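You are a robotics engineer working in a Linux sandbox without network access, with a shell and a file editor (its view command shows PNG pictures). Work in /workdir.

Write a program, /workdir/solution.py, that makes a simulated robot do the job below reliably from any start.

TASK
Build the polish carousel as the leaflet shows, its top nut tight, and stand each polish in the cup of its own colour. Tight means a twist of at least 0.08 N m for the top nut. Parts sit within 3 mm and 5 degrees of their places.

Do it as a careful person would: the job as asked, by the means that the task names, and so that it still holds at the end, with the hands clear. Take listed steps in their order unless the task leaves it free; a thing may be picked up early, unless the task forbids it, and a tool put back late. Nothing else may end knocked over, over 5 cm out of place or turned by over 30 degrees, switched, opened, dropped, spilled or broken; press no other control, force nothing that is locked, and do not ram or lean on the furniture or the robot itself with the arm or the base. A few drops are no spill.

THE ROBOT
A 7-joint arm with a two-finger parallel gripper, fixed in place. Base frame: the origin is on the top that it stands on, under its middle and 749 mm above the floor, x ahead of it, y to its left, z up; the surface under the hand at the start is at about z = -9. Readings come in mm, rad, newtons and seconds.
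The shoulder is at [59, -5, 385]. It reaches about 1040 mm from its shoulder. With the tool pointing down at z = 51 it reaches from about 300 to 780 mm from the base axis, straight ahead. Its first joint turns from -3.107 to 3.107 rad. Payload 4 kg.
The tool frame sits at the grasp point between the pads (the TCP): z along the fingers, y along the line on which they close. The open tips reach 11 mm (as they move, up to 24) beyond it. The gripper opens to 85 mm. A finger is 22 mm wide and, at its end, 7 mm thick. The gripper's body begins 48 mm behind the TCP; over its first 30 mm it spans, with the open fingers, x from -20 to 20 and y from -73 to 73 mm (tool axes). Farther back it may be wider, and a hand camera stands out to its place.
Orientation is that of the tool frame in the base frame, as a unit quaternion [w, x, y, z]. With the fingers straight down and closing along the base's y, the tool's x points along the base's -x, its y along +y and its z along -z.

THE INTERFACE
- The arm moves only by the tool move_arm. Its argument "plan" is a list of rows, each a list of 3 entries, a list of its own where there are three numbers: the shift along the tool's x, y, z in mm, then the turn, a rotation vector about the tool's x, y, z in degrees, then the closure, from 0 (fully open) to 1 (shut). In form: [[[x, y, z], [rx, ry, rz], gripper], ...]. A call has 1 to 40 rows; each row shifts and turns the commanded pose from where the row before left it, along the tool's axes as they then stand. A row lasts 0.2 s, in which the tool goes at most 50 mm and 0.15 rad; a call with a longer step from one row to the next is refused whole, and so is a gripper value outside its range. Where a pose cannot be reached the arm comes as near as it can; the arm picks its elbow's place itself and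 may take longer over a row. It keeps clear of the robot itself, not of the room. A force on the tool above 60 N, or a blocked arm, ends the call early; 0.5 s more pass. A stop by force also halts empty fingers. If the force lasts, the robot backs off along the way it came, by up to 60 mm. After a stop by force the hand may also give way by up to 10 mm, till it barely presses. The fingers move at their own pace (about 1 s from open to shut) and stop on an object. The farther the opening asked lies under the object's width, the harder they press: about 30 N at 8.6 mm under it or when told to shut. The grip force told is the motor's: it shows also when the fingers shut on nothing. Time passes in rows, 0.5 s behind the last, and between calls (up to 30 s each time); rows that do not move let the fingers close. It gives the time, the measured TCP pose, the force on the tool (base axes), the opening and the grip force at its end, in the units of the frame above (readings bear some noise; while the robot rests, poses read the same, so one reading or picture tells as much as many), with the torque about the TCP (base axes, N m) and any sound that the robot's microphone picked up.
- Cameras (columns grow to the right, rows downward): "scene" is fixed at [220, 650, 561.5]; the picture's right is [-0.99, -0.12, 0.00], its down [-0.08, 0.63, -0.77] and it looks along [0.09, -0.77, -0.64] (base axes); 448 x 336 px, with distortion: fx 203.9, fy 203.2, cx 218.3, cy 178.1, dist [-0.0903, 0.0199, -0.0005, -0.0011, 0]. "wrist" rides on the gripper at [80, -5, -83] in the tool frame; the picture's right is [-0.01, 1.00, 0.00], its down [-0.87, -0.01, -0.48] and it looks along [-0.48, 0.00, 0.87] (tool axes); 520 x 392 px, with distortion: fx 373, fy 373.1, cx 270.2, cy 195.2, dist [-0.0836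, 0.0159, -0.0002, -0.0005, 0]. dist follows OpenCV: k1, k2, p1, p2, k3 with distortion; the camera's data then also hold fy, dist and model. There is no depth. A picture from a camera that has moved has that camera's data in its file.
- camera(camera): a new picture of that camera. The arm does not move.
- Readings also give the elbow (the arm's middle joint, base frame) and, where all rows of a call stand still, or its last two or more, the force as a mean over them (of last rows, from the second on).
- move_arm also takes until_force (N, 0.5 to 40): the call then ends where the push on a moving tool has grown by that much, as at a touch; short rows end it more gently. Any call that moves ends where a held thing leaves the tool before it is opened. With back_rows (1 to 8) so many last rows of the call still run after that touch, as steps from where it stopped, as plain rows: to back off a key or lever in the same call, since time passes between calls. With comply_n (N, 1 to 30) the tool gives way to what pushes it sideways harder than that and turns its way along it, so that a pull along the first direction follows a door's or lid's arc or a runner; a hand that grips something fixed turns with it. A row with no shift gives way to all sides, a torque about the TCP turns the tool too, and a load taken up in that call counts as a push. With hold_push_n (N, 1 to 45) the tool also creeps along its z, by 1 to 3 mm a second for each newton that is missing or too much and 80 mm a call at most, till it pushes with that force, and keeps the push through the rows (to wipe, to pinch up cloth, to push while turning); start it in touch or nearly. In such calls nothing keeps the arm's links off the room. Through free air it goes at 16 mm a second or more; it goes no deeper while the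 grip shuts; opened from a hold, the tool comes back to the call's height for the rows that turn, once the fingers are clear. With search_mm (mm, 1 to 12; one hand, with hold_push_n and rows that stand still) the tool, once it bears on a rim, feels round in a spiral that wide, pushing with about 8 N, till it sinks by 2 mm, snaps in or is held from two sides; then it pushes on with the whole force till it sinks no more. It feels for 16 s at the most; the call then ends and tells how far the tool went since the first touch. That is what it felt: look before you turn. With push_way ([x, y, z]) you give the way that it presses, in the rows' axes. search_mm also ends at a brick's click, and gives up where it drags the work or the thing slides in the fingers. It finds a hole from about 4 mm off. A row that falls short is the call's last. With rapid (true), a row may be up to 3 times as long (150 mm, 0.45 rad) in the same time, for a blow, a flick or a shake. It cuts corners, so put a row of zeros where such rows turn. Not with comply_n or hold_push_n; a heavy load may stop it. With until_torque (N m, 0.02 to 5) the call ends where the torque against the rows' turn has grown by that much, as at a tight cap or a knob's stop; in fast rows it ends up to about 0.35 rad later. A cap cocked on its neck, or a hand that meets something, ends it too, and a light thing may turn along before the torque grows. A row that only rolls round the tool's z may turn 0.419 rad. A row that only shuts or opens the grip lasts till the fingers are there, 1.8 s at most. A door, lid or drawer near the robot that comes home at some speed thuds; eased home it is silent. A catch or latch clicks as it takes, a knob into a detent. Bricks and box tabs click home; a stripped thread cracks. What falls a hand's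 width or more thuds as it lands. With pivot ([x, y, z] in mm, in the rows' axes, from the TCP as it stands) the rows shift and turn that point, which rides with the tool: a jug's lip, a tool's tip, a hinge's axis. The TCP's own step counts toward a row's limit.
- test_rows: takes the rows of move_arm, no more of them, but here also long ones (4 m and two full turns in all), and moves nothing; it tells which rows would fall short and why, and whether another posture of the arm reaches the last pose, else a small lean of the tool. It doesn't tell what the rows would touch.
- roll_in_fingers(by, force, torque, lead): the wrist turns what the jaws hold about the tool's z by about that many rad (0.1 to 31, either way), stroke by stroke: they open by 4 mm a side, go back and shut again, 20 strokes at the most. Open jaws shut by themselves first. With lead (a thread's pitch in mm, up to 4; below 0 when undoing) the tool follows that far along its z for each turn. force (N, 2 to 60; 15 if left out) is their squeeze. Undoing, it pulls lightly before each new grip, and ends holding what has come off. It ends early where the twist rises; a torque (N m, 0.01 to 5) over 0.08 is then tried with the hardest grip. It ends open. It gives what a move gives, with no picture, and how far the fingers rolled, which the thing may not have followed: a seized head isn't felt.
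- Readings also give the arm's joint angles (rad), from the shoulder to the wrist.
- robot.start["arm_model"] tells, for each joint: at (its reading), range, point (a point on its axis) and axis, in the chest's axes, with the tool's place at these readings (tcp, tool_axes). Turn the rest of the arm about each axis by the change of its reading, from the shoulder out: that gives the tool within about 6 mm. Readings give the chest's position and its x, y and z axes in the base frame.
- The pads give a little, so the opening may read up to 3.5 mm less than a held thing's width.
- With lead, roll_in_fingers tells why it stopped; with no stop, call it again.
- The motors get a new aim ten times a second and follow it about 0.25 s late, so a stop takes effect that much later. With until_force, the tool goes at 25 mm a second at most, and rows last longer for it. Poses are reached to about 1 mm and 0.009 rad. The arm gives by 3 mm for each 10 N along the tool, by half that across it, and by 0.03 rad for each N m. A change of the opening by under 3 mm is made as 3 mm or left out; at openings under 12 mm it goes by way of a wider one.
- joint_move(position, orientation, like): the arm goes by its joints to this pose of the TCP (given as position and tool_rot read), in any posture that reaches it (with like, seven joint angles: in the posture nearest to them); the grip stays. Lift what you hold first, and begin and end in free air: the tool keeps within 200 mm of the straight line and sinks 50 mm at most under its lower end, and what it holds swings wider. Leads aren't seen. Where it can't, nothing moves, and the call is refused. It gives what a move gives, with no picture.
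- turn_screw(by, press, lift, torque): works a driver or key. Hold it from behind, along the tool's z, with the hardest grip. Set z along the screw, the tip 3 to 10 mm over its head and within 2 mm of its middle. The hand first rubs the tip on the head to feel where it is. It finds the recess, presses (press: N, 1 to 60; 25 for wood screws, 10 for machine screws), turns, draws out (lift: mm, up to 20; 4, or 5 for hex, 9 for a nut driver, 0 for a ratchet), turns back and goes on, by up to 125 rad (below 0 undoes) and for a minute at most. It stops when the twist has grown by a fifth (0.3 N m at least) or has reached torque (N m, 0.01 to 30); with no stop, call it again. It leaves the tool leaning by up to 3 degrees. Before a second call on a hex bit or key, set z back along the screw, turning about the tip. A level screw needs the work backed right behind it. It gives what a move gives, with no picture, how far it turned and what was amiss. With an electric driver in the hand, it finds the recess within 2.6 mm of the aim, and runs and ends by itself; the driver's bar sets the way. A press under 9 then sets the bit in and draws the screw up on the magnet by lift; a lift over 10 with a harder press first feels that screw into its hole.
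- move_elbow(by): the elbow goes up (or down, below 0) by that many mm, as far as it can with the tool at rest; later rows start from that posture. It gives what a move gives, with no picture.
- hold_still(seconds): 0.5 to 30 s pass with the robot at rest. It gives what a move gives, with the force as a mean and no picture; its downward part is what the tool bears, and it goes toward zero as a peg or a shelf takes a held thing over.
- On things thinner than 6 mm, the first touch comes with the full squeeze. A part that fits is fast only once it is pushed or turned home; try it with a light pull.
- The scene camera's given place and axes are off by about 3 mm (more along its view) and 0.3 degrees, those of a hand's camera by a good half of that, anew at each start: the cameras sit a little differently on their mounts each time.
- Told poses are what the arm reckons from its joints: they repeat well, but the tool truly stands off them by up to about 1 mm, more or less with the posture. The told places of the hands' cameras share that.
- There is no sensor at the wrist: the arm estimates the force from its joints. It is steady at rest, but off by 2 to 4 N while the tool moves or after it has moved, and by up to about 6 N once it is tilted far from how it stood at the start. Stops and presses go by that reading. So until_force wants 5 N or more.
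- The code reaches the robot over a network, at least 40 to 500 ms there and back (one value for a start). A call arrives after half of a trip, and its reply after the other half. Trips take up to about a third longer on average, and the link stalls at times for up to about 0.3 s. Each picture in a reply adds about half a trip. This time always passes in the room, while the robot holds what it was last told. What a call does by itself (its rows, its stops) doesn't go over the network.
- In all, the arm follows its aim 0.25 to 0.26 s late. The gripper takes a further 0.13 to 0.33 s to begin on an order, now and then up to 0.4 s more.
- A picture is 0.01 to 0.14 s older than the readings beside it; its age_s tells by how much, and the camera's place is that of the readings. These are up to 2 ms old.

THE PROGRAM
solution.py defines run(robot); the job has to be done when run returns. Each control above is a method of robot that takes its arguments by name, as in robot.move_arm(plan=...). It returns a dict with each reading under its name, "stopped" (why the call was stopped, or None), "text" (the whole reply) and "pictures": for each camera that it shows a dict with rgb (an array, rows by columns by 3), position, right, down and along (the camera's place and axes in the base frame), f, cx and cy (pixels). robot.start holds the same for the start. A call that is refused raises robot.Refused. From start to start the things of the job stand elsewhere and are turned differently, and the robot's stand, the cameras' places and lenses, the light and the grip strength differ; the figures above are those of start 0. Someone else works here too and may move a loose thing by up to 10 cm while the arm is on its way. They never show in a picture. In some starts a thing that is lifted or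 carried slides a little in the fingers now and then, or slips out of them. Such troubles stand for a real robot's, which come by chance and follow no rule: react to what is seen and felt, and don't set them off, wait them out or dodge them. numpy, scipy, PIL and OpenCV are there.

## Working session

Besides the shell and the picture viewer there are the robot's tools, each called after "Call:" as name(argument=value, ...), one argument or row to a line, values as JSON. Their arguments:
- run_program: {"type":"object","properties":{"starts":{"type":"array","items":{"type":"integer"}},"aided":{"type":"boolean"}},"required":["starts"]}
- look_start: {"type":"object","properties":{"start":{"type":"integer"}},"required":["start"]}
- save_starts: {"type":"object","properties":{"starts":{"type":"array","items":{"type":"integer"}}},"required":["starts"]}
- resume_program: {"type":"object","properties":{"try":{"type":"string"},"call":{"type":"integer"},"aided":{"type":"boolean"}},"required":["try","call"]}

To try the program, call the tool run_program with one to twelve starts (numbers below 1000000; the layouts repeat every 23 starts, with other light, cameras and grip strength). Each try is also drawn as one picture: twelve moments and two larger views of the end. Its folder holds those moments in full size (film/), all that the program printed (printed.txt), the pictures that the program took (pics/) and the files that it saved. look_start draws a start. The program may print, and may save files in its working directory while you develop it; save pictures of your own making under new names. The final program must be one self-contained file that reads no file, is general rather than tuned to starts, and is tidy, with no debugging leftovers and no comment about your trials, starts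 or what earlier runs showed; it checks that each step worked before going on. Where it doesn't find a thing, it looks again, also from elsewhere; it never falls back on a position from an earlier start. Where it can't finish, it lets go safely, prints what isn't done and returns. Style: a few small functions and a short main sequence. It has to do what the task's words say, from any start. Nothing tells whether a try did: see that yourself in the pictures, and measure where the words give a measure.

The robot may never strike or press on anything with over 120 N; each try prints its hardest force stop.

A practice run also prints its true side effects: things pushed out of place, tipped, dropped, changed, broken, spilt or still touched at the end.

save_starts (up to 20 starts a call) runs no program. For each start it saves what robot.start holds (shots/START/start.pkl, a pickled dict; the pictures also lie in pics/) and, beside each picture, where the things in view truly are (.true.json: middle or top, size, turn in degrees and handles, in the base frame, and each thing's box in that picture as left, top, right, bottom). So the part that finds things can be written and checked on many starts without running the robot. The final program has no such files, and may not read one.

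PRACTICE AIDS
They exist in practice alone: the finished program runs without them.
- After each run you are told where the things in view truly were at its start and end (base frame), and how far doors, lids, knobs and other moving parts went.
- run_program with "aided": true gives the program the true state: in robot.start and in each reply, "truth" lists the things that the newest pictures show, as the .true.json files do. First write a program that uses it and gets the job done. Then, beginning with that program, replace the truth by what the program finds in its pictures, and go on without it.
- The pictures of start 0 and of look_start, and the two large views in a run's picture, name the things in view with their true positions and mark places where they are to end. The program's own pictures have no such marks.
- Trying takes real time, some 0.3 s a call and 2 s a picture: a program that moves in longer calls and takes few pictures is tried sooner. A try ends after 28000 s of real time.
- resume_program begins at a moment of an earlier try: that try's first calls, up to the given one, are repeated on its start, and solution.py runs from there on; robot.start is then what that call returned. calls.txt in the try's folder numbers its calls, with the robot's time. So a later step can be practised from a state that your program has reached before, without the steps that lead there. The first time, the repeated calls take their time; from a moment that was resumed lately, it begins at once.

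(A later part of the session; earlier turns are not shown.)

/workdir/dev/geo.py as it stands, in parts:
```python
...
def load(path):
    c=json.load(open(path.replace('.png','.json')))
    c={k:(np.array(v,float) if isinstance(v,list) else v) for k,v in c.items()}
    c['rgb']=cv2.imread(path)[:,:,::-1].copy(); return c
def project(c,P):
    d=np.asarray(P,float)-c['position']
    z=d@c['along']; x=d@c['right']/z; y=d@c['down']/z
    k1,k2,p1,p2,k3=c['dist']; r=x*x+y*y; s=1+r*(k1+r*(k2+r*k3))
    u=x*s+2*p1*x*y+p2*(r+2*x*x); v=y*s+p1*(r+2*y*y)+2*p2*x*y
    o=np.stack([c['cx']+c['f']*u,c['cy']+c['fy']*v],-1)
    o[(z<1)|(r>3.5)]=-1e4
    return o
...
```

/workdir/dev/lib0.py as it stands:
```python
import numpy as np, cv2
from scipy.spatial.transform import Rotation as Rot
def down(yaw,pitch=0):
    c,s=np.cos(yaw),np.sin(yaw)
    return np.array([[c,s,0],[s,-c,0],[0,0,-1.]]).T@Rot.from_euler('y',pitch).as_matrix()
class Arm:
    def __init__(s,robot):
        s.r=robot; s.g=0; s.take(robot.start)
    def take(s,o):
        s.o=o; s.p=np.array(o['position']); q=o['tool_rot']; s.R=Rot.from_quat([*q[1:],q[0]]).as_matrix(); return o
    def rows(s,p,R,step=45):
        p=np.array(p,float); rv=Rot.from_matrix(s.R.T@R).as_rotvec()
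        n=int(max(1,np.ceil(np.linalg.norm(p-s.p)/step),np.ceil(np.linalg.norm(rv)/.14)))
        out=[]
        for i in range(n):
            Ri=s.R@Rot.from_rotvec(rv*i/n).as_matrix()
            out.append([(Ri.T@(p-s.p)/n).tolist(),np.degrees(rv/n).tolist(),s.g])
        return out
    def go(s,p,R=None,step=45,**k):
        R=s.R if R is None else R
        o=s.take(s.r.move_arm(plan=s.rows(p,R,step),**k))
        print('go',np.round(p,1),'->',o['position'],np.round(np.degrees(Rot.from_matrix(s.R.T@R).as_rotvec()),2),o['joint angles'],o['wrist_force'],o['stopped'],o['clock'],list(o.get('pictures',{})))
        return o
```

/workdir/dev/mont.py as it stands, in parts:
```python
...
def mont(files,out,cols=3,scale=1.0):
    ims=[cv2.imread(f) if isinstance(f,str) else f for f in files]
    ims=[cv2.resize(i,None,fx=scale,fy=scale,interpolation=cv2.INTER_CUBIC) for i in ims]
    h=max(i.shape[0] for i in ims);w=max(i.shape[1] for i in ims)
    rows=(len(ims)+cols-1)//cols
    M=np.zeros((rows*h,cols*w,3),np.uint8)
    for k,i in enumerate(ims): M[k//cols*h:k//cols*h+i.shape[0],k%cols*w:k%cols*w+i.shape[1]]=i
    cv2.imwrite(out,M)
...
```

View /workdir/tmp/a.png

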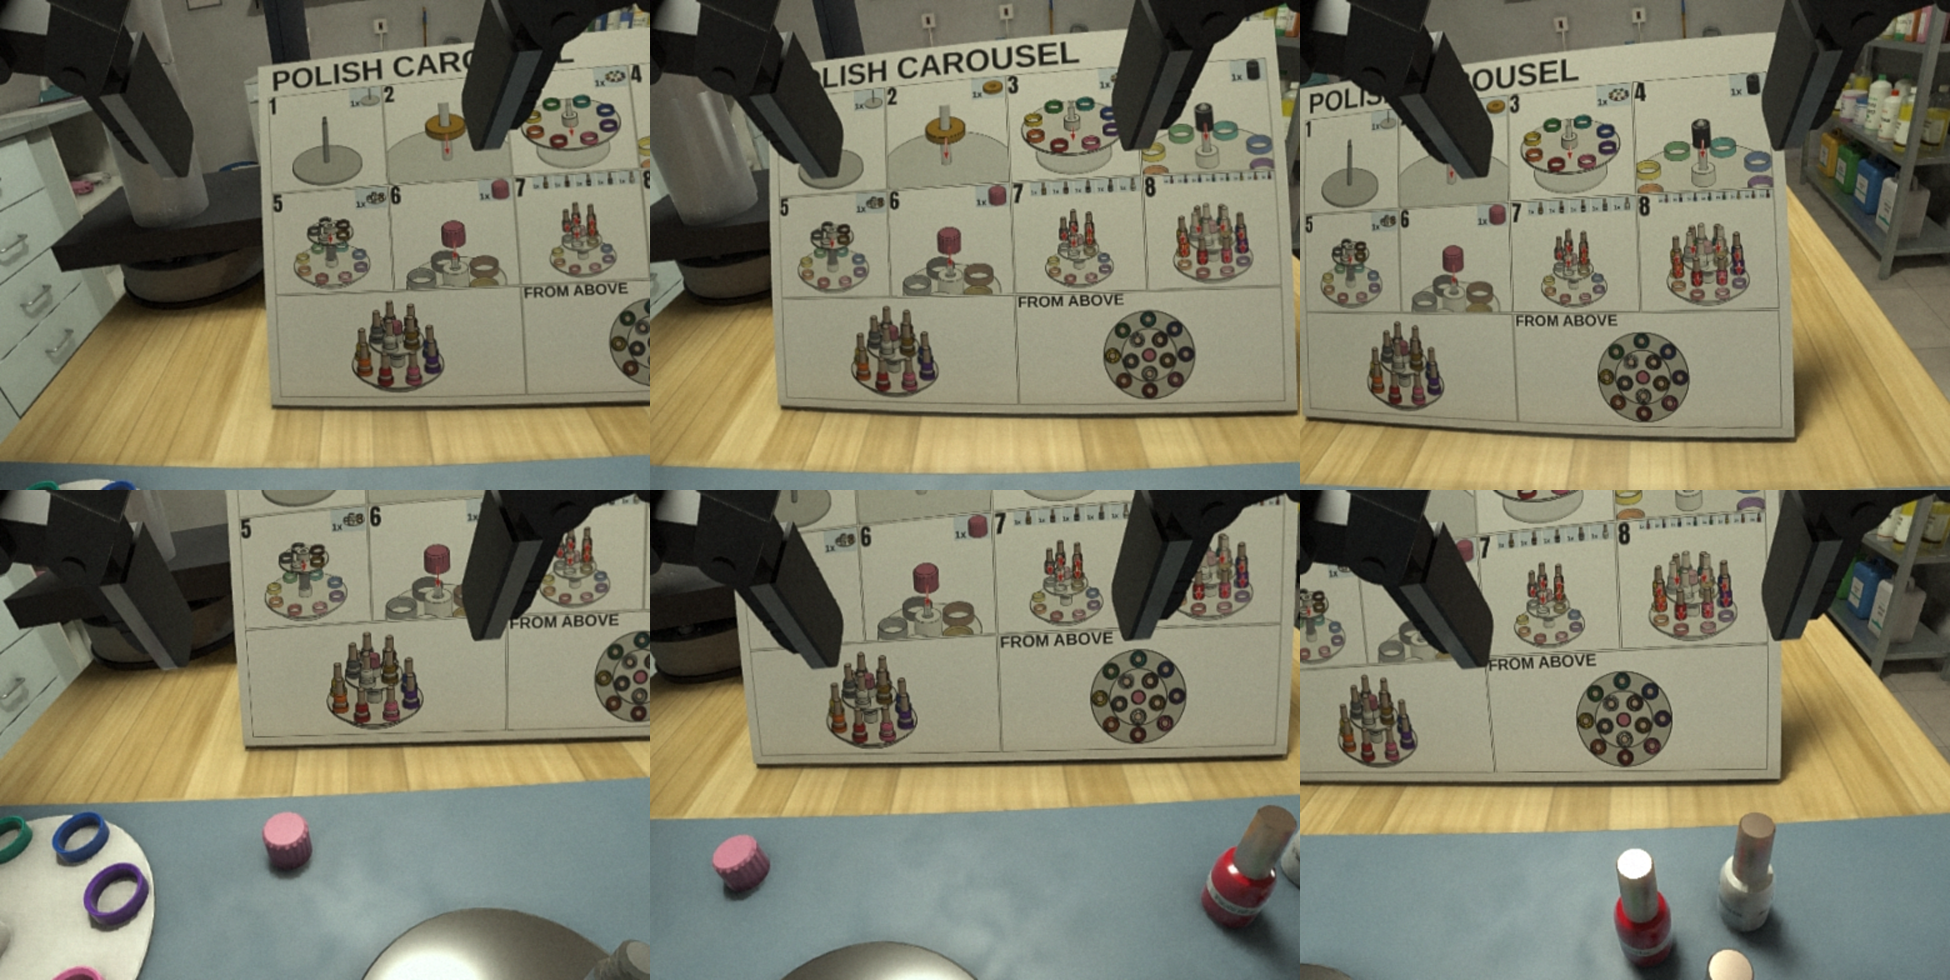

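View /workdir/tmp/b.png

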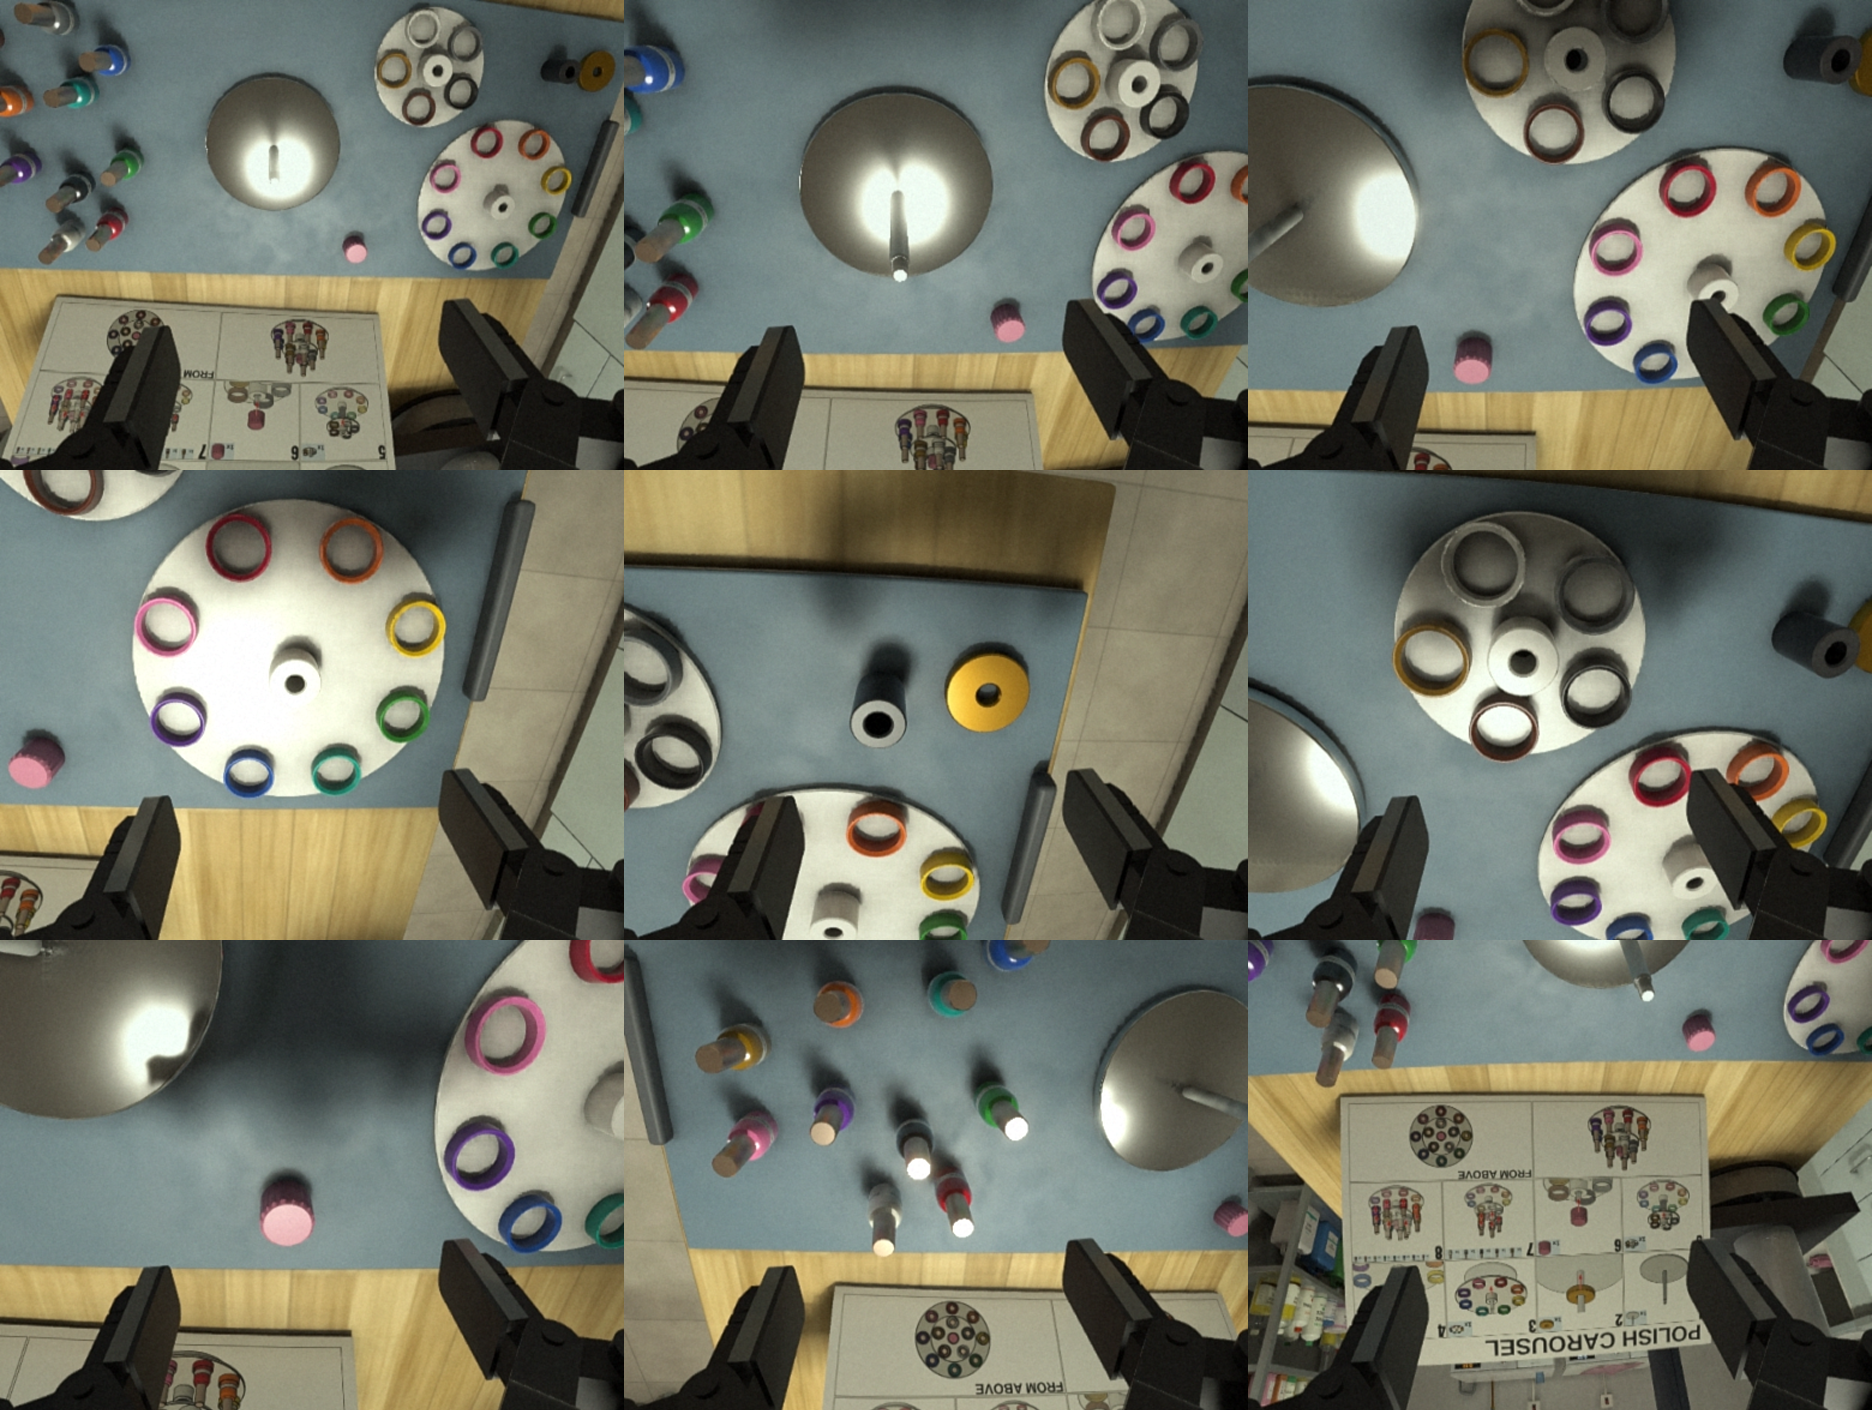

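```bash
cd /workdir; cat dev/lib0.py > solution.py; cat >> solution.py <<'E'
import pickle
def run(robot):
    a=Arm(robot); D=np.radians; seen={}; shots=[]
    def shot(c='wrist'):
        o=robot.camera(camera=c); shots.append(o)
        for t in o.get('truth',[]): seen[t['name']]=t
    a.go(a.p+[0,0,60])
    a.go([540,100,340],down(D(90)))
    a.go([540,230,250],down(D(0)))
    for yaw in (0,90):
        a.go([526,242,160],down(D(yaw))); shot()
    a.go([526,242,160],down(D(90),D(-40))); shot(); shot('scene')
    a.go([526,300,120],down(D(90),D(-45))); shot()
    a.go([526,242,170],down(D(90),D(-20)))
    a.go([526,242,170],down(D(0),D(30))); shot(); shot('scene')
    a.go([600,80,70],down(D(0),D(30))); shot()
    a.go([593,-90,70],down(D(0),D(30))); shot()
    a.go([640,-90,70],down(D(0),D(-30))); shot()
    a.go([640,80,70],down(D(0),D(-30))); shot()
    a.go([500,-15,70],down(D(0),D(-30))); shot()
    a.go([420,157,60],down(D(-20),D(-30))); shot()
    a.go([420,157,170],down(D(0),D(0)))
    a.go([524,392,170],down(D(0),D(0)))
    a.go([524,392,110],down(D(-90),D(0)));shot()
    a.go([622,350,110],down(D(-90),D(-35)));shot()
    a.go([622,384,110],down(D(-90),D(0)));shot()
    a.go([560,300,200],down(D(-30),D(0)))
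    for d in ([0,0,0],[0,0,0],[.3,0,0],[.3,0,0],[.3,0,0],[-.3,0,0],[-.3,0,0],[0,.5,0],[0,.5,0],[0,-1,0],[0,0,2],[0,0,-2],[0,0,20],[0,0,-20],[0,0,0]):
        p=a.p.copy();o=a.take(robot.move_arm(plan=[[d,[0,0,0],0]]));print(d,np.round(a.R.T@(a.p-p),1),o['position'],o['tool_rot'],o['wrist_force'])
    for g in (.3,.5,.6,.7,.8,1):
        o=robot.move_arm(plan=[[[0,0,0],[0,0,0],g]]);print(g,o['opening'],o['clock'],o['gripper_force']); shot()
    shot('scene')
    print(o.keys())
    print(robot.test_rows(plan=[[[400,0,0],[0,0,0],0]]))
    for k,t in seen.items():
        if 'polish' not in k: print(t)
    pickle.dump(shots,open('shots.pkl','wb'))
E
python3 - <<'E'
import pickle,numpy as np
from scipy.spatial.transform import Rotation as Rot
for s in range(23):
    d=pickle.load(open(f'shots/{s}/start.pkl','rb'));q=d['tool_rot'];R=Rot.from_quat([*q[1:],q[0]]).as_matrix();c=d['pictures']['wrist']
    print(s,np.round(R.T@(c['position']-d['position'])),np.round(R.T@c['along'],2),np.round(R.T@c['right'],2),c['f'],c['cx'],c['cy'],c['dist'][:2],c['rgb'].shape)
E
```

```text
0 [ 81.  -5. -82.] [-0.48 -0.    0.88] [-0.01  1.   -0.  ] 373.0 270.2 195.2 [-0.0836  0.0159] (392, 520, 3)
1 [ 78.  -5. -81.] [-0.38 -0.04  0.92] [-0.1  1.  -0. ] 367.9 259.9 190.4 [-0.0866  0.0248] (392, 520, 3)
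2 [ 75.   2. -82.] [-0.41  0.01  0.91] [0.09 0.99 0.03] 360.9 263.8 190.6 [-0.1478  0.0536] (392, 520, 3)
3 [ 76.  -4. -80.] [-0.38  0.01  0.93] [-0.05  1.   -0.04] 352.8 257.6 203.4 [-0.1371  0.0334] (392, 520, 3)
4 [ 78.   2. -80.] [-0.37 -0.03  0.93] [0.01 1.   0.03] 381.5 271.4 195.7 [-0.1524  0.0434] (392, 520, 3)
5 [ 81.   4. -80.] [-0.41 -0.01  0.91] [0.   1.   0.02] 335.8 261.4 199.2 [-0.1539  0.0358] (392, 520, 3)
6 [ 77.  -4. -83.] [-0.49 -0.07  0.87] [-0.    1.    0.08] 349.7 255.9 199.5 [-0.1481  0.0301] (392, 520, 3)
7 [ 78.   1. -80.] [-0.5   0.05  0.87] [-0.02  1.   -0.07] 375.5 263.7 206.7 [-0.1434  0.0315] (392, 520, 3)
8 [ 82.  -3. -82.] [-0.35 -0.07  0.93] [-0.11  0.99  0.03] 327.1 268.0 198.1 [-0.1126  0.0347] (392, 520, 3)
9 [ 78.   3. -85.] [-0.47 -0.    0.88] [-0.02  1.   -0.01] 349.7 259.8 195.5 [-0.1238  0.0416] (392, 520, 3)
10 [ 76.  -2. -81.] [-0.42  0.04  0.91] [-0.07  0.99 -0.08] 391.9 260.7 190.9 [-0.1332  0.0362] (392, 520, 3)
11 [ 80.  -5. -80.] [-0.43 -0.04  0.9 ] [0.07 0.99 0.08] 366.7 262.7 197.1 [-0.117   0.0264] (392, 520, 3)
12 [ 80.  -4. -85.] [-0.43  0.06  0.9 ] [ 0.05  1.   -0.04] 328.3 261.9 191.7 [-0.0913  0.0057] (392, 520, 3)
13 [ 77.   0. -82.] [-0.51  0.    0.86] [-0.08  1.   -0.05] 336.5 257.5 188.6 [-0.0983  0.0278] (392, 520, 3)
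14 [ 76.   1. -81.] [-0.48  0.06  0.88] [ 0.03  1.   -0.06] 336.1 265.8 189.5 [-0.0847  0.0176] (392, 520, 3)
15 [ 78.   6. -86.] [-0.45  0.03  0.89] [ 0.07  1.   -0.  ] 392.4 255.5 194.4 [-0.1511  0.0423] (392, 520, 3)
16 [ 80.   5. -83.] [-0.48 -0.04  0.88] [-0.06  1.    0.  ] 402.1 268.3 207.8 [-0.0908  0.0087] (392, 520, 3)
17 [ 75.   4. -82.] [-0.49 -0.02  0.87] [-0.05  1.    0.  ] 390.1 263.7 190.7 [-0.0896  0.0151] (392, 520, 3)
18 [ 77.   5. -84.] [-0.38  0.04  0.92] [-0.02  1.   -0.05] 357.0 250.6 202.0 [-0.1325  0.0431] (392, 520, 3)
19 [ 77.   3. -86.] [-0.38 -0.01  0.92] [-0.06  1.   -0.02] 335.6 259.6 200.6 [-0.1072  0.0352] (392, 520, 3)
20 [ 76.   4. -82.] [-0.4   0.05  0.92] [ 0.07  1.   -0.02] 336.6 265.1 187.3 [-0.0937  0.0284] (392, 520, 3)
21 [ 74.  -4. -81.] [-0.41 -0.04  0.91] [0.06 1.   0.07] 395.5 251.8 202.9 [-0.1612  0.0298] (392, 520, 3)
22 [ 83.  -5. -85.] [-0.45  0.07  0.89] [-0.04  0.99 -0.1 ] 332.9 260.4 204.0 [-0.1164  0.0416] (392, 520, 3)
```

Call:
run_program(
  starts=[22],
  aided=true,
)

```text
start 22: the program ran to its end; ended at 90 s after 66 calls; force stops 0; side effects: none; picture: runs/005_start22/film.png
truly, at the start (base frame, mm): bronze bearing middle [592.0, -113.0, 8.0], turned 32.0 degrees; spacer sleeve middle [594.0, -61.0, 20.0], turned -55.0 degrees; red display polish middle [460.0, 424.0, 39.0], turned 174.0 degrees; orange display polish middle [595.0, 489.0, 39.0], turned -153.0 degrees; yellow display polish middle [689.0, 563.0, 39.0], turned 128.0 degrees; green display polish middle [524.0, 392.0, 39.0], turned -4.0 degrees; teal display polish middle [597.0, 422.0, 39.0], turned 37.0 degrees; blue display polish middle [622.0, 384.0, 39.0], turned 30.0 degrees; purple display polish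 middle [530.0, 501.0, 39.0], turned 12.0 degrees; pink display polish middle [515.0, 561.0, 39.0], turned 69.0 degrees; large tier middle [446.0, -15.0, 16.0], turned 108.0 degrees; white display polish middle [450.0, 476.0, 39.0], turned 25.0 degrees; grey display polish middle [660.0, 424.0, 39.0], turned 88.0 degrees; black display polish middle [504.0, 450.0, 39.0], turned -140.0 degrees; brown display polish middle [652.0, 497.0, 39.0], turned -146.0 degrees; gold display polish middle [575.0, 553.0, 39.0], turned 145.0 degrees
truly, at the end (base frame, mm): bronze bearing middle [592.0, -113.0, 8.0], turned 32.0 degrees; spacer sleeve middle [594.0, -61.0, 20.0], turned -55.0 degrees; red display polish middle [460.0, 424.0, 39.0], turned 174.0 degrees; orange display polish middle [595.0, 489.0, 39.0], turned -153.0 degrees; yellow display polish middle [689.0, 563.0, 39.0], turned 128.0 degrees; green display polish middle [524.0, 392.0, 39.0], turned -4.0 degrees; teal display polish middle [597.0, 422.0, 39.0], turned 37.0 degrees; blue display polish middle [622.0, 384.0, 39.0], turned 30.0 degrees; purple display polish middle [530.0, 501.0, 39.0], turned 12.0 degrees; pink display polish middle [515.0, 561.0, 39.0], turned 69.0 degrees; large tier middle [446.0, -15.0, 16.0], turned 108.0 degrees; white display polish middle [450.0, 476.0, 39.0], turned 25.0 degrees; grey display polish middle [660.0, 424.0, 39.0], turned 88.0 degrees; black display polish middle [504.0, 450.0, 39.0], turned -140.0 degrees; brown display polish middle [652.0, 497.0, 39.0], turned -146.0 degrees; gold display polish middle [575.0, 553.0, 39.0], turned 145.0 degrees
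 [26.0, 26.0, 71.0], 'yaw': 128.0, 'tilt': 0, 'foot_top_z': [3.0, 74.0]}, {'name': 'green display polish', 'centre': [524.0, 392.0, 39.0], 'size': [26.0, 26.0, 71.0], 'yaw': -4.0, 'tilt': 0, 'foot_top_z': [3.0, 74.0]}, {'name': 'teal display polish', 'centre': [597.0, 422.0, 39.0], 'size': [26.0, 26.0, 71.0], 'yaw': 37.0, 'tilt': 0, 'foot_top_z': [3.0, 74.0]}, {'name': 'blue display polish', 'centre': [622.0, 384.0, 39.0], 'size': [26.0, 26.0, 71.0], 'yaw': 30.0, 'tilt': 0, 'foot_top_z': [3.0, 74.0]}, {'name': 'purple display polish', 'centre': [530.0, 501.0, 39.0], 'size': [26.0, 26.0, 71.0], 'yaw': 12.0, 'tilt': 0, 'foot_top_z': [3.0, 74.0]}, {'name': 'pink display polish', 'centre': [515.0, 561.0, 39.0], 'size': [26.0, 26.0, 71.0], 'yaw': 69.0, 'tilt': 0, 'foot_top_z': [3.0, 74.0]}, {'name': 'large tier', 'centre': [446.0, -15.0, 16.0], 'size': [192.0, 192.0, 26.0], 'yaw': 108.0, 'tilt': 0, 'foot_top_z': [3.0, 29.0]}, {'name': 'white display polish', 'centre': [450.0, 476.0, 39.0], 'size': [26.0, 26.0, 71.0], 'yaw': 25.0, 'tilt': 0, 'foot_top_z': [3.0, 74.0]}, {'name': 'grey display polish', 'centre': [660.0, 424.0, 39.0], 'size': [26.0, 26.0, 71.0], 'yaw': 88.0, 'tilt': 0, 'foot_top_z': [3.0, 74.0]}, {'name': 'black display polish', 'centre': [504.0, 450.0, 39.0], 'size': [26.0, 26.0, 71.0], 'yaw': -140.0, 'tilt': 0, 'foot_top_z': [3.0, 74.0]}, {'name': 'brown display polish', 'centre': [652.0, 497.0, 39.0], 'size': [26.0, 26.0, 71.0], 'yaw': -146.0, 'tilt': 0, 'foot_top_z': [3.0, 74.0]}, {'name': 'gold display polish', 'centre': [575.0, 553.0, 39.0], 'size': [26.0, 26.0, 71.0], 'yaw': 145.0, 'tilt': 0, 'foot_top_z': [3.0, 74.0]}], 'pictures': {}}
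{'name': 'bronze bearing', 'centre': [592.0, -113.0, 8.0], 'size': [42.0, 42.0, 9.0], 'yaw': 32.0, 'tilt': 0, 'foot_top_z': [3.0, 12.0]}
{'name': 'spacer sleeve', 'centre': [594.0, -61.0, 20.0], 'size': [24.0, 24.0, 34.0], 'yaw': -55.0, 'tilt': 0, 'foot_top_z': [3.0, 37.0]}
{'name': 'large tier', 'centre': [446.0, -15.0, 16.0], 'size': [192.0, 192.0, 26.0], 'yaw': 108.0, 'tilt': 0, 'foot_top_z': [3.0, 29.0]}
{'name': 'small tier', 'centre': [596.0, 77.0, 16.0], 'size': [116.0, 116.0, 26.0], 'yaw': 108.0, 'tilt': 0, 'foot_top_z': [3.0, 29.0]}
{'name': 'top nut', 'centre': [400.0, 157.0, 14.0], 'size': [27.0, 27.0, 22.0], 'yaw': 83.0, 'tilt': 0, 'foot_top_z': [3.0, 25.0]}
{'name': 'carousel foot', 'centre': [526.0, 242.0, 65.0], 'size': [140.0, 140.0, 124.0], 'yaw': 83.0, 'tilt': 0, 'foot_top_z': [3.0, 127.0]}
```

```bash
cd /workdir; cut -c1-260 runs/005_start22/printed.txt | sed -n 20,44p; cat > tmp/o.py <<'E'
import sys;sys.path.insert(0,'dev')
from geo import *; from mont import mont
S=pickle.load(open('runs/005_start22/shots.pkl','rb'))
ims=[]
for i,s in enumerate(S):
    im=list(s['pictures'].values())[0]['rgb'][:,:,::-1].copy(); cv2.putText(im,str(i),(5,20),0,.7,(0,255,255),2); ims.append(im)
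mont(ims[:16]+[ims[17],ims[19],ims[21],ims[22]],'tmp/a.png',4,.95)
E
python3 tmp/o.py
```

```text
go [622 384 110] -> [513.0, 369.0, 170.2] [ 0.27  0.45 90.23] [1.241, 1.471, 1.763, 1.304, 1.616, -1.789, -3.061] [-0.1, 2.8, -0.5] None 56.4 []
go [560 300 200] -> [513.0, 369.0, 170.1] [1.000e-02 4.800e-01 3.023e+01] [1.241, 1.471, 1.763, 1.304, 1.616, -1.789, -3.061] [-0.1, 2.8, -0.4] None 58.2 []
[0, 0, 0] [-0.  -0.  -0.1] [513.0, 369.0, 170.2] [-0.001, 1.0, 0.002, -0.004] [-0.2, 2.8, -0.5]
[0, 0, 0] [0.  0.  0.1] [513.0, 369.0, 170.1] [-0.001, 1.0, 0.002, -0.004] [-0.3, 3.1, -0.6]
[0.3, 0, 0] [-0.  -0.  -0.1] [513.0, 369.0, 170.2] [-0.001, 1.0, 0.002, -0.004] [-0.2, 2.9, -0.7]
[0.3, 0, 0] [0. 0. 0.] [513.0, 369.0, 170.2] [-0.001, 1.0, 0.002, -0.004] [-0.2, 3.1, -0.6]
[0.3, 0, 0] [0.7 0.9 0.2] [513.7, 368.1, 170.0] [-0.001, 1.0, 0.002, -0.004] [-0.5, 2.6, -0.1]
[-0.3, 0, 0] [-0.1 -0.1  0. ] [513.6, 368.2, 170.0] [-0.001, 1.0, 0.002, -0.004] [-0.4, 2.7, -0.3]
[-0.3, 0, 0] [-0.5 -0.9 -0.1] [513.1, 369.1, 170.1] [-0.001, 1.0, 0.002, -0.004] [-0.4, 2.6, -0.2]
[0, 0.5, 0] [ 0.5  0.5 -0.2] [513.6, 368.6, 170.3] [-0.002, 1.0, 0.002, -0.003] [-0.3, 2.8, -0.5]
[0, 0.5, 0] [0.  0.2 0.3] [513.6, 368.4, 170.0] [-0.001, 1.0, 0.002, -0.003] [0.0, 2.7, -0.5]
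[0, -1, 0] [-0.4 -0.8  0.2] [513.2, 369.2, 169.8] [-0.001, 1.0, 0.002, -0.004] [-0.5, 2.8, 0.2]
[0, 0, 2] [-0.2  0.1  2. ] [513.0, 369.1, 167.8] [-0.001, 1.0, 0.002, -0.004] [-0.1, 2.6, -0.1]
[0, 0, -2] [-0.   0.1 -2. ] [513.0, 369.0, 169.8] [0.0, 1.0, 0.002, -0.003] [-0.1, 2.7, -0.2]
[0, 0, 20] [ 0.6 -0.1 20.1] [513.4, 369.1, 149.7] [-0.001, 1.0, 0.002, -0.004] [0.1, 1.8, 1.7]
[0, 0, -20] [ -0.7   0.5 -20.6] [512.8, 368.6, 170.3] [-0.001, 1.0, 0.002, -0.003] [-0.5, 2.9, -1.0]
[0, 0, 0] [0.1 0.  0.5] [512.9, 368.6, 169.8] [-0.001, 1.0, 0.002, -0.004] [-0.8, 2.8, -0.6]
0.3 59.3 76.9 0.0
0.5 42.6 79.0 0.0
0.6 34.6 81.1 0.1
0.7 25.1 83.3 0.0
0.8 17.1 85.5 0.1
1 0.0 87.8 29.2
dict_keys(['stopped', 'text', 'clock', 'position', 'tool_rot', 'wrist_force', 'mean force', 'moment', 'opening', 'gripper_force', 'joint angles', 'elbow', "joints allow a turn about the tool's z of", 'chest position', 'chest axes', 'truth', 'pictures'])
{'stopped': None, 'text': 'would fall short: row 1 (row 1: joint 7 at its end (1 is at the shoulder); short by 391.0 mm and 0.0 rad; no clear posture reaches the last pose from here)', 'would fall short': 'row 1 (row 1: joint 7 at its end (1 is at the shoulder
```

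View /workdir/tmp/a.png

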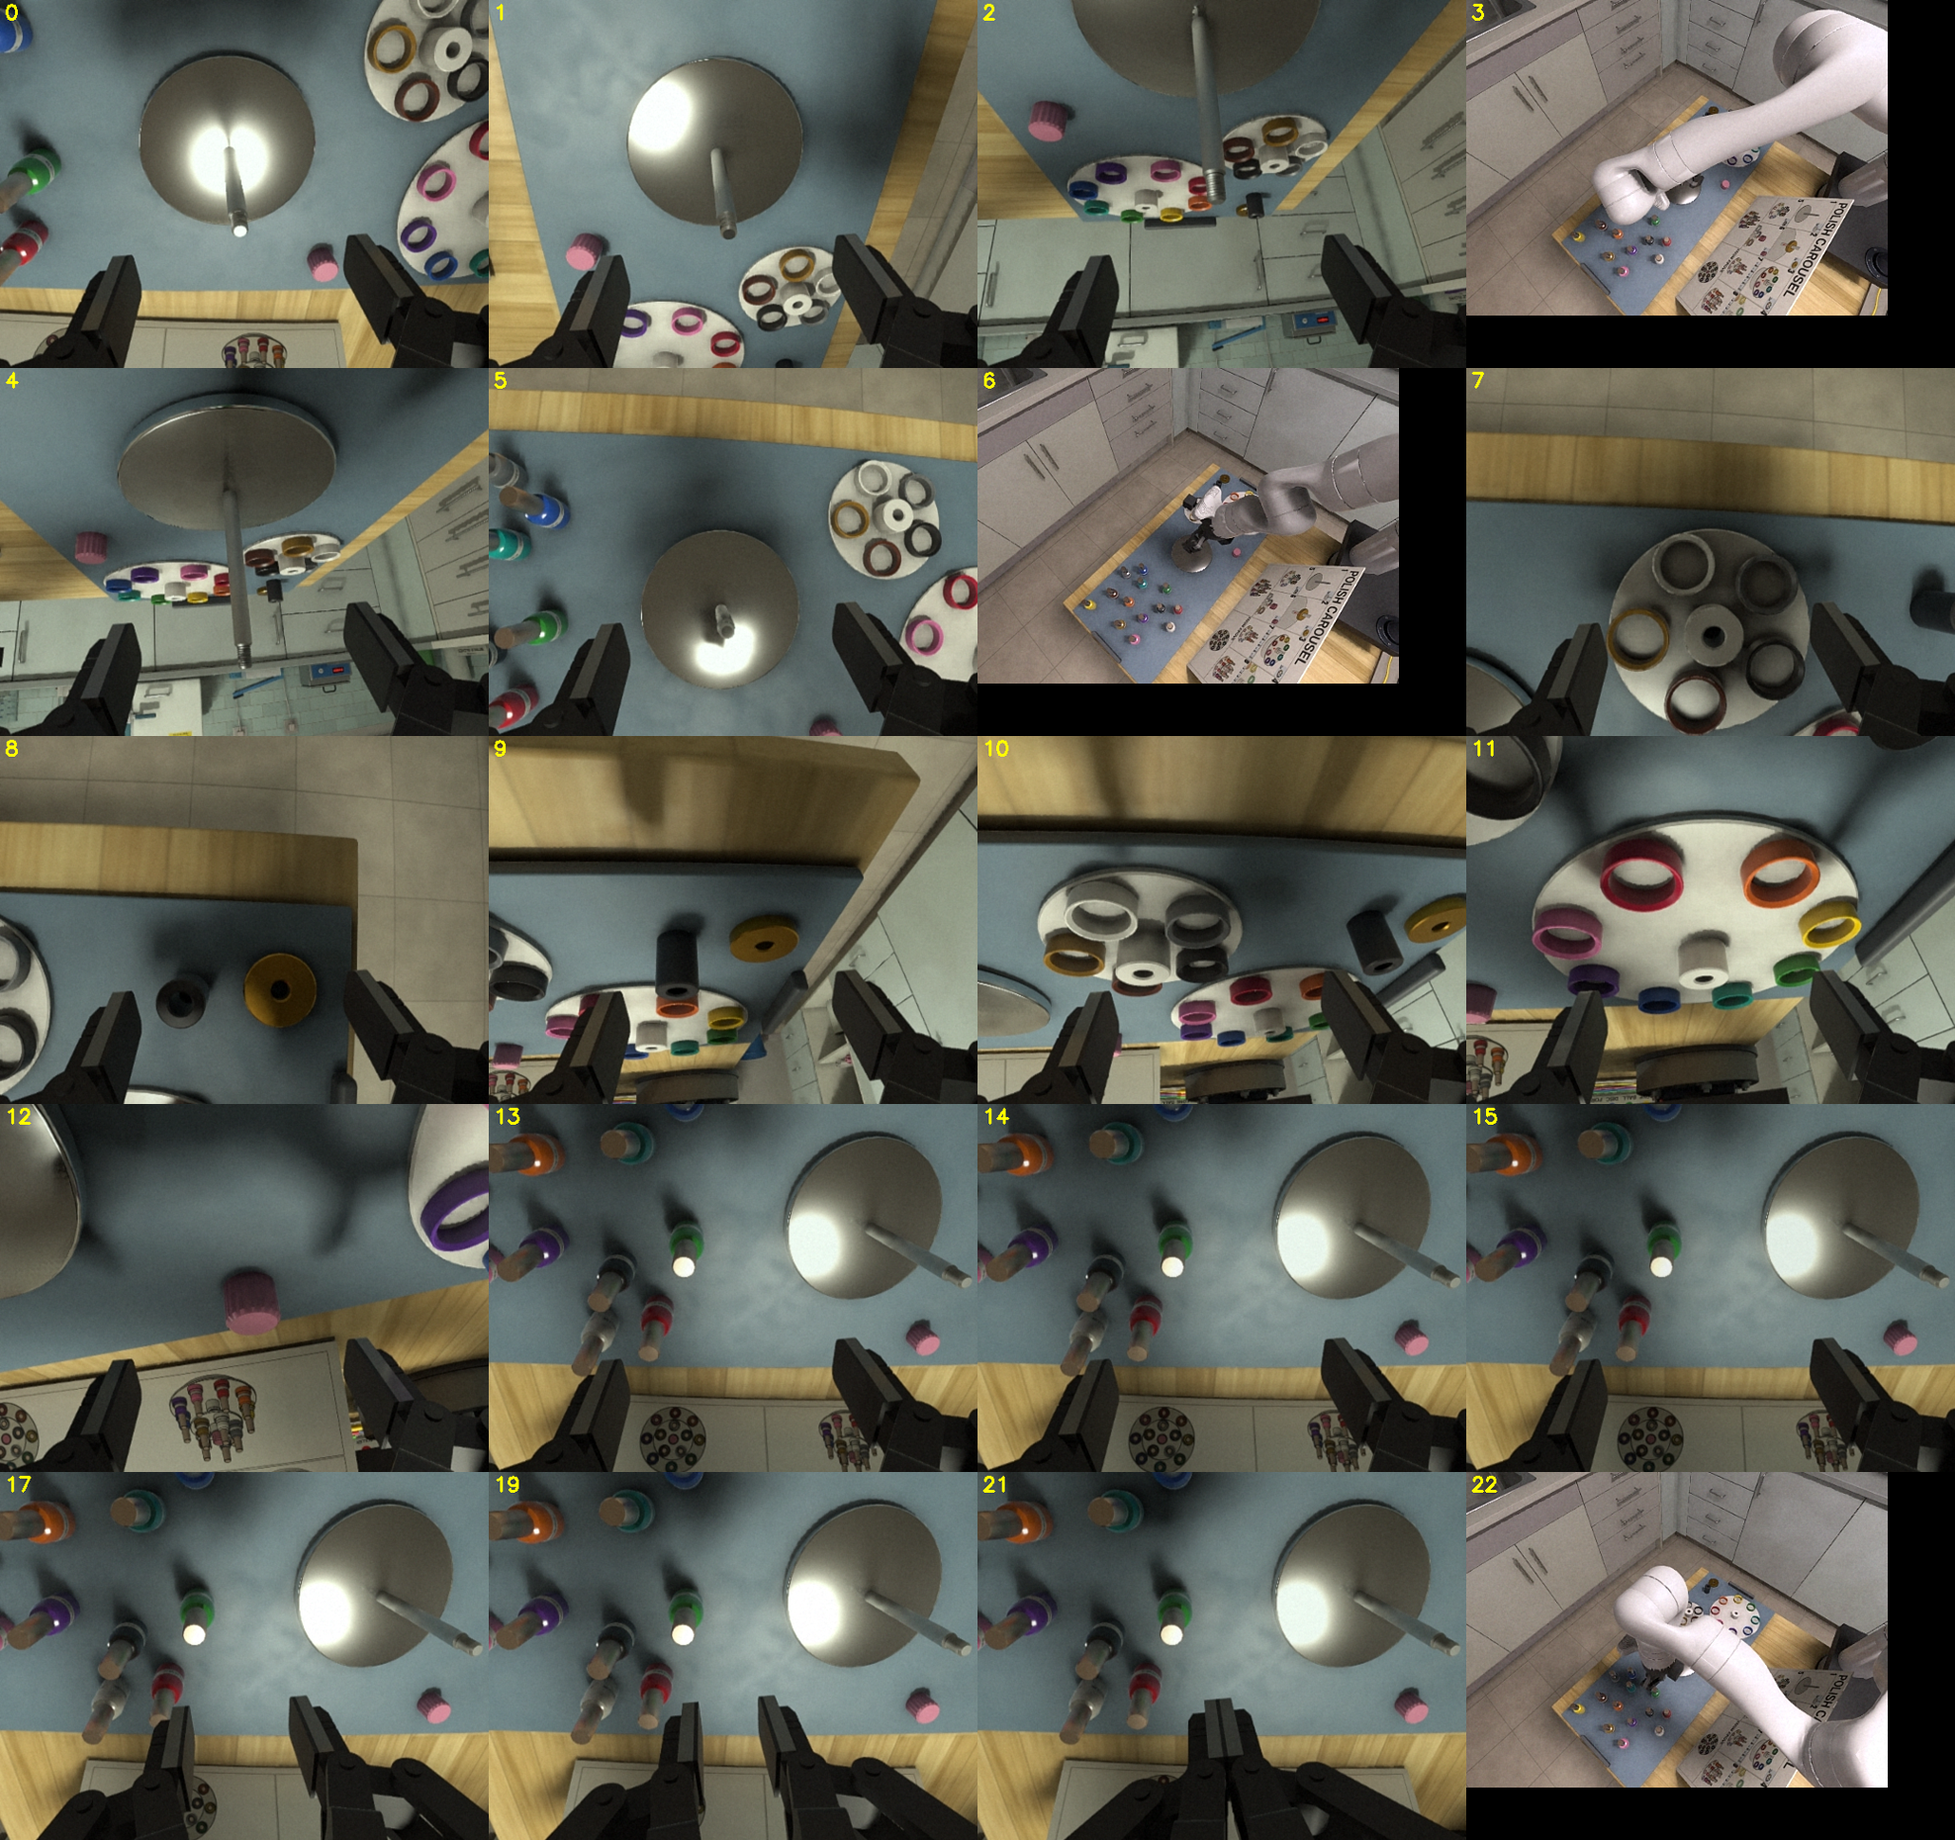

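```bash
cd /workdir; cut -c1-200 runs/005_start22/printed.txt | sed -n 1,19p;  sed -n 44p runs/005_start22/printed.txt | cut -c1-800;  cat > tmp/o.py <<'E'
import sys;sys.path.insert(0,'dev')
from geo import *; from mont import mont
S=pickle.load(open('runs/005_start22/shots.pkl','rb'))
def side(i,c0,w=30,z0=-5,z1=45,res=.1):
    c=S[i]['pictures']['wrist']; d=np.r_[np.array(c0)-c['position'][:2],0]; d/=np.linalg.norm(d); t=np.array([d[1],-d[0],0])
    U,Z=np.meshgrid(np.arange(-w,w,res),np.arange(z1,z0,-res))
    P=np.r_[c0,3]+U[...,None]*t+Z[...,None]*[0,0,1]
    uv=project(c,P).astype(np.float32); o=cv2.remap(c['rgb'],uv[...,0],uv[...,1],cv2.INTER_CUBIC)[:,:,::-1].copy()
    for z in range(int(z0),int(z1)):
        cv2.line(o,(0,int((z1-z)/res)),(20 if z%5==0 else 8,int((z1-z)/res)),(0,255,255))
        if z%5==0: cv2.putText(o,str(z),(22,int((z1-z)/res)+4),0,.4,(0,255,255))
    for u in range(-w,w): cv2.line(o,(int((u+w)/res),0),(int((u+w)/res),20 if u%5==0 else 8),(0,255,255))
    return o
mont([side(4,[526,242],30,85,135),side(2,[526,242],30,85,135),side(4,[526,242]),side(11,[446,-15]),side(10,[596,77]),side(12,[400,157])],'tmp/a.png',3,1)
E
python3 tmp/o.py
```

```text
go [543.7 -14.2 346.2] -> [543.2, -14.2, 346.7] [ 0.    0.11 -0.  ] [-0.59, 0.656, -0.995, 1.433, 0.555, 1.347, 2.712] [-0.1, 1.6, -0.8] None 1.3 []
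go [540 100 340] -> [540.7, 99.3, 340.5] [-0.16  0.    0.  ] [-0.148, 0.552, -0.576, 1.421, 0.304, 1.258, 1.117] [0.7, 1.2, 0.7] None 4.6 []
go [540 230 250] -> [539.9, 230.3, 249.9] [-0.11  0.   -0.11] [0.36, 0.672, -0.143, 1.424, 0.099, 1.051, -0.524] [-0.5, 2.9, 1.3] None 8.0 []
go [526 242 160] -> [525.8, 242.0, 159.8] [-0.11  0.    0.  ] [0.391, 0.787, -0.141, 1.541, 0.133, 0.822, -0.581] [-0.2, 3.0, 0.7] None 9.6 []
go [526 242 160] -> [526.2, 241.8, 159.9] [0.32 0.32 0.16] [0.176, 0.855, -0.531, 1.532, 0.52, 0.897, 0.686] [0.6, 1.6, -1.0] None 13.7 []
go [526 242 160] -> [526.3, 242.1, 160.4] [-0.3   0.05  0.11] [0.646, 1.143, -0.265, 1.012, 0.686, 1.606, 0.552] [0.0, 4.2, -2.0] None 16.5 []
go [526 300 120] -> [525.3, 299.9, 120.1] [-0.11 -0.03 -0.04] [0.778, 1.375, -0.222, 0.634, 0.689, 1.794, 0.6] [-1.6, 4.4, -1.7] None 19.2 []
go [526 242 170] -> [525.6, 243.1, 169.6] [ 0.09 -0.21  0.07] [0.447, 0.937, -0.382, 1.304, 0.6, 1.253, 0.574] [-1.4, 3.2, -0.5] None 21.6 []
go [526 242 170] -> [527.0, 240.5, 170.0] [ 0.19 -0.02  0.17] [0.993, 0.688, 0.48, 2.042, 0.426, 0.054, -1.093] [-2.0, -0.4, 0.9] None 25.1 []
go [600  80  70] -> [600.5, 80.4, 69.2] [-0.14  0.2   0.08] [0.538, 0.955, 0.48, 2.044, 0.623, -0.382, -0.99] [-0.6, -0.1, -1.3] None 28.2 []
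go [593 -90  70] -> [592.3, -90.5, 70.8] [-0.08 -0.27 -0.14] [0.141, 0.967, 0.543, 2.072, 0.908, -0.614, -0.885] [-0.1, 1.4, -0.4] None 30.7 []
go [640 -90  70] -> [638.7, -88.9, 69.9] [ 0.69 -1.04 -0.07] [-0.079, 1.587, 0.808, 0.11, 2.424, -1.976, -2.967] [-0.8, 3.5, 0.7] None 35.7 []
go [640  80  70] -> [638.2, 36.6, 70.8] [-0.25 -0.82 -0.05] [0.166, 1.606, 1.497, 0.239, 1.669, -2.028, -3.063] [-0.4, 4.1, -0.3] None 39.5 []
go [500 -15  70] -> [500.8, -15.4, 69.2] [-0.11 -0.09  0.03] [0.506, 1.497, 1.328, 1.29, 2.066, -1.744, -2.388] [0.9, 4.5, -0.8] None 43.0 []
go [420 157  60] -> [419.1, 157.7, 60.8] [ 0.23 -0.26  0.16] [0.85, 1.452, 1.276, 1.627, 1.876, -1.752, -2.756] [-0.6, 2.5, -0.3] None 45.7 []
go [420 157 170] -> [421.0, 156.4, 169.8] [-0.23 -0.11 -0.23] [1.246, 1.218, 1.609, 2.039, 1.901, -1.449, -2.367] [-0.5, 3.0, -1.4] None 48.1 []
go [524 392 170] -> [513.0, 369.1, 170.4] [-0.11  0.46  0.23] [1.241, 1.471, 1.763, 1.304, 1.616, -1.789, -3.061] [-0.1, 2.7, -0.5] None 51.7 []
go [524 392 110] -> [513.0, 369.0, 170.1] [ 0.27  0.45 90.23] [1.241, 1.471, 1.763, 1.304, 1.616, -1.789, -3.061] [-0.3, 2.7, -0.6] None 52.9 []
go [622 350 110] -> [513.0, 369.0, 170.2] [ 27.73 -26.92  87.04] [1.241, 1.471, 1.763, 1.304, 1.616, -1.789, -3.061] [-0.5, 3.0, -0.3] None 54.6 []
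{'stopped': None, 'text': 'would fall short: row 1 (row 1: joint 7 at its end (1 is at the shoulder); short by 391.0 mm and 0.0 rad; no clear posture reaches the last pose from here)', 'would fall short': 'row 1 (row 1: joint 7 at its end (1 is at the shoulder); short by 391.0 mm and 0.0 rad; no clear posture reaches the last pose from here)', 'truth': [{'name': 'bronze bearing', 'centre': [592.0, -113.0, 8.0], 'size': [42.0, 42.0, 9.0], 'yaw': 32.0, 'tilt': 0, 'foot_top_z': [3.0, 12.0]}, {'name': 'spacer sleeve', 'centre': [594.0, -61.0, 20.0], 'size': [24.0, 24.0, 34.0], 'yaw': -55.0, 'tilt': 0, 'foot_top_z': [3.0, 37.0]}, {'name': 'red display polish', 'centre': [460.0, 424.0, 39.0], 'size': [26.0, 26.0, 71.0], 'yaw': 174.0, 'tilt': 0, 'foot_top_z': [3.0, 74.0]}, {'name': 'orange displa
```

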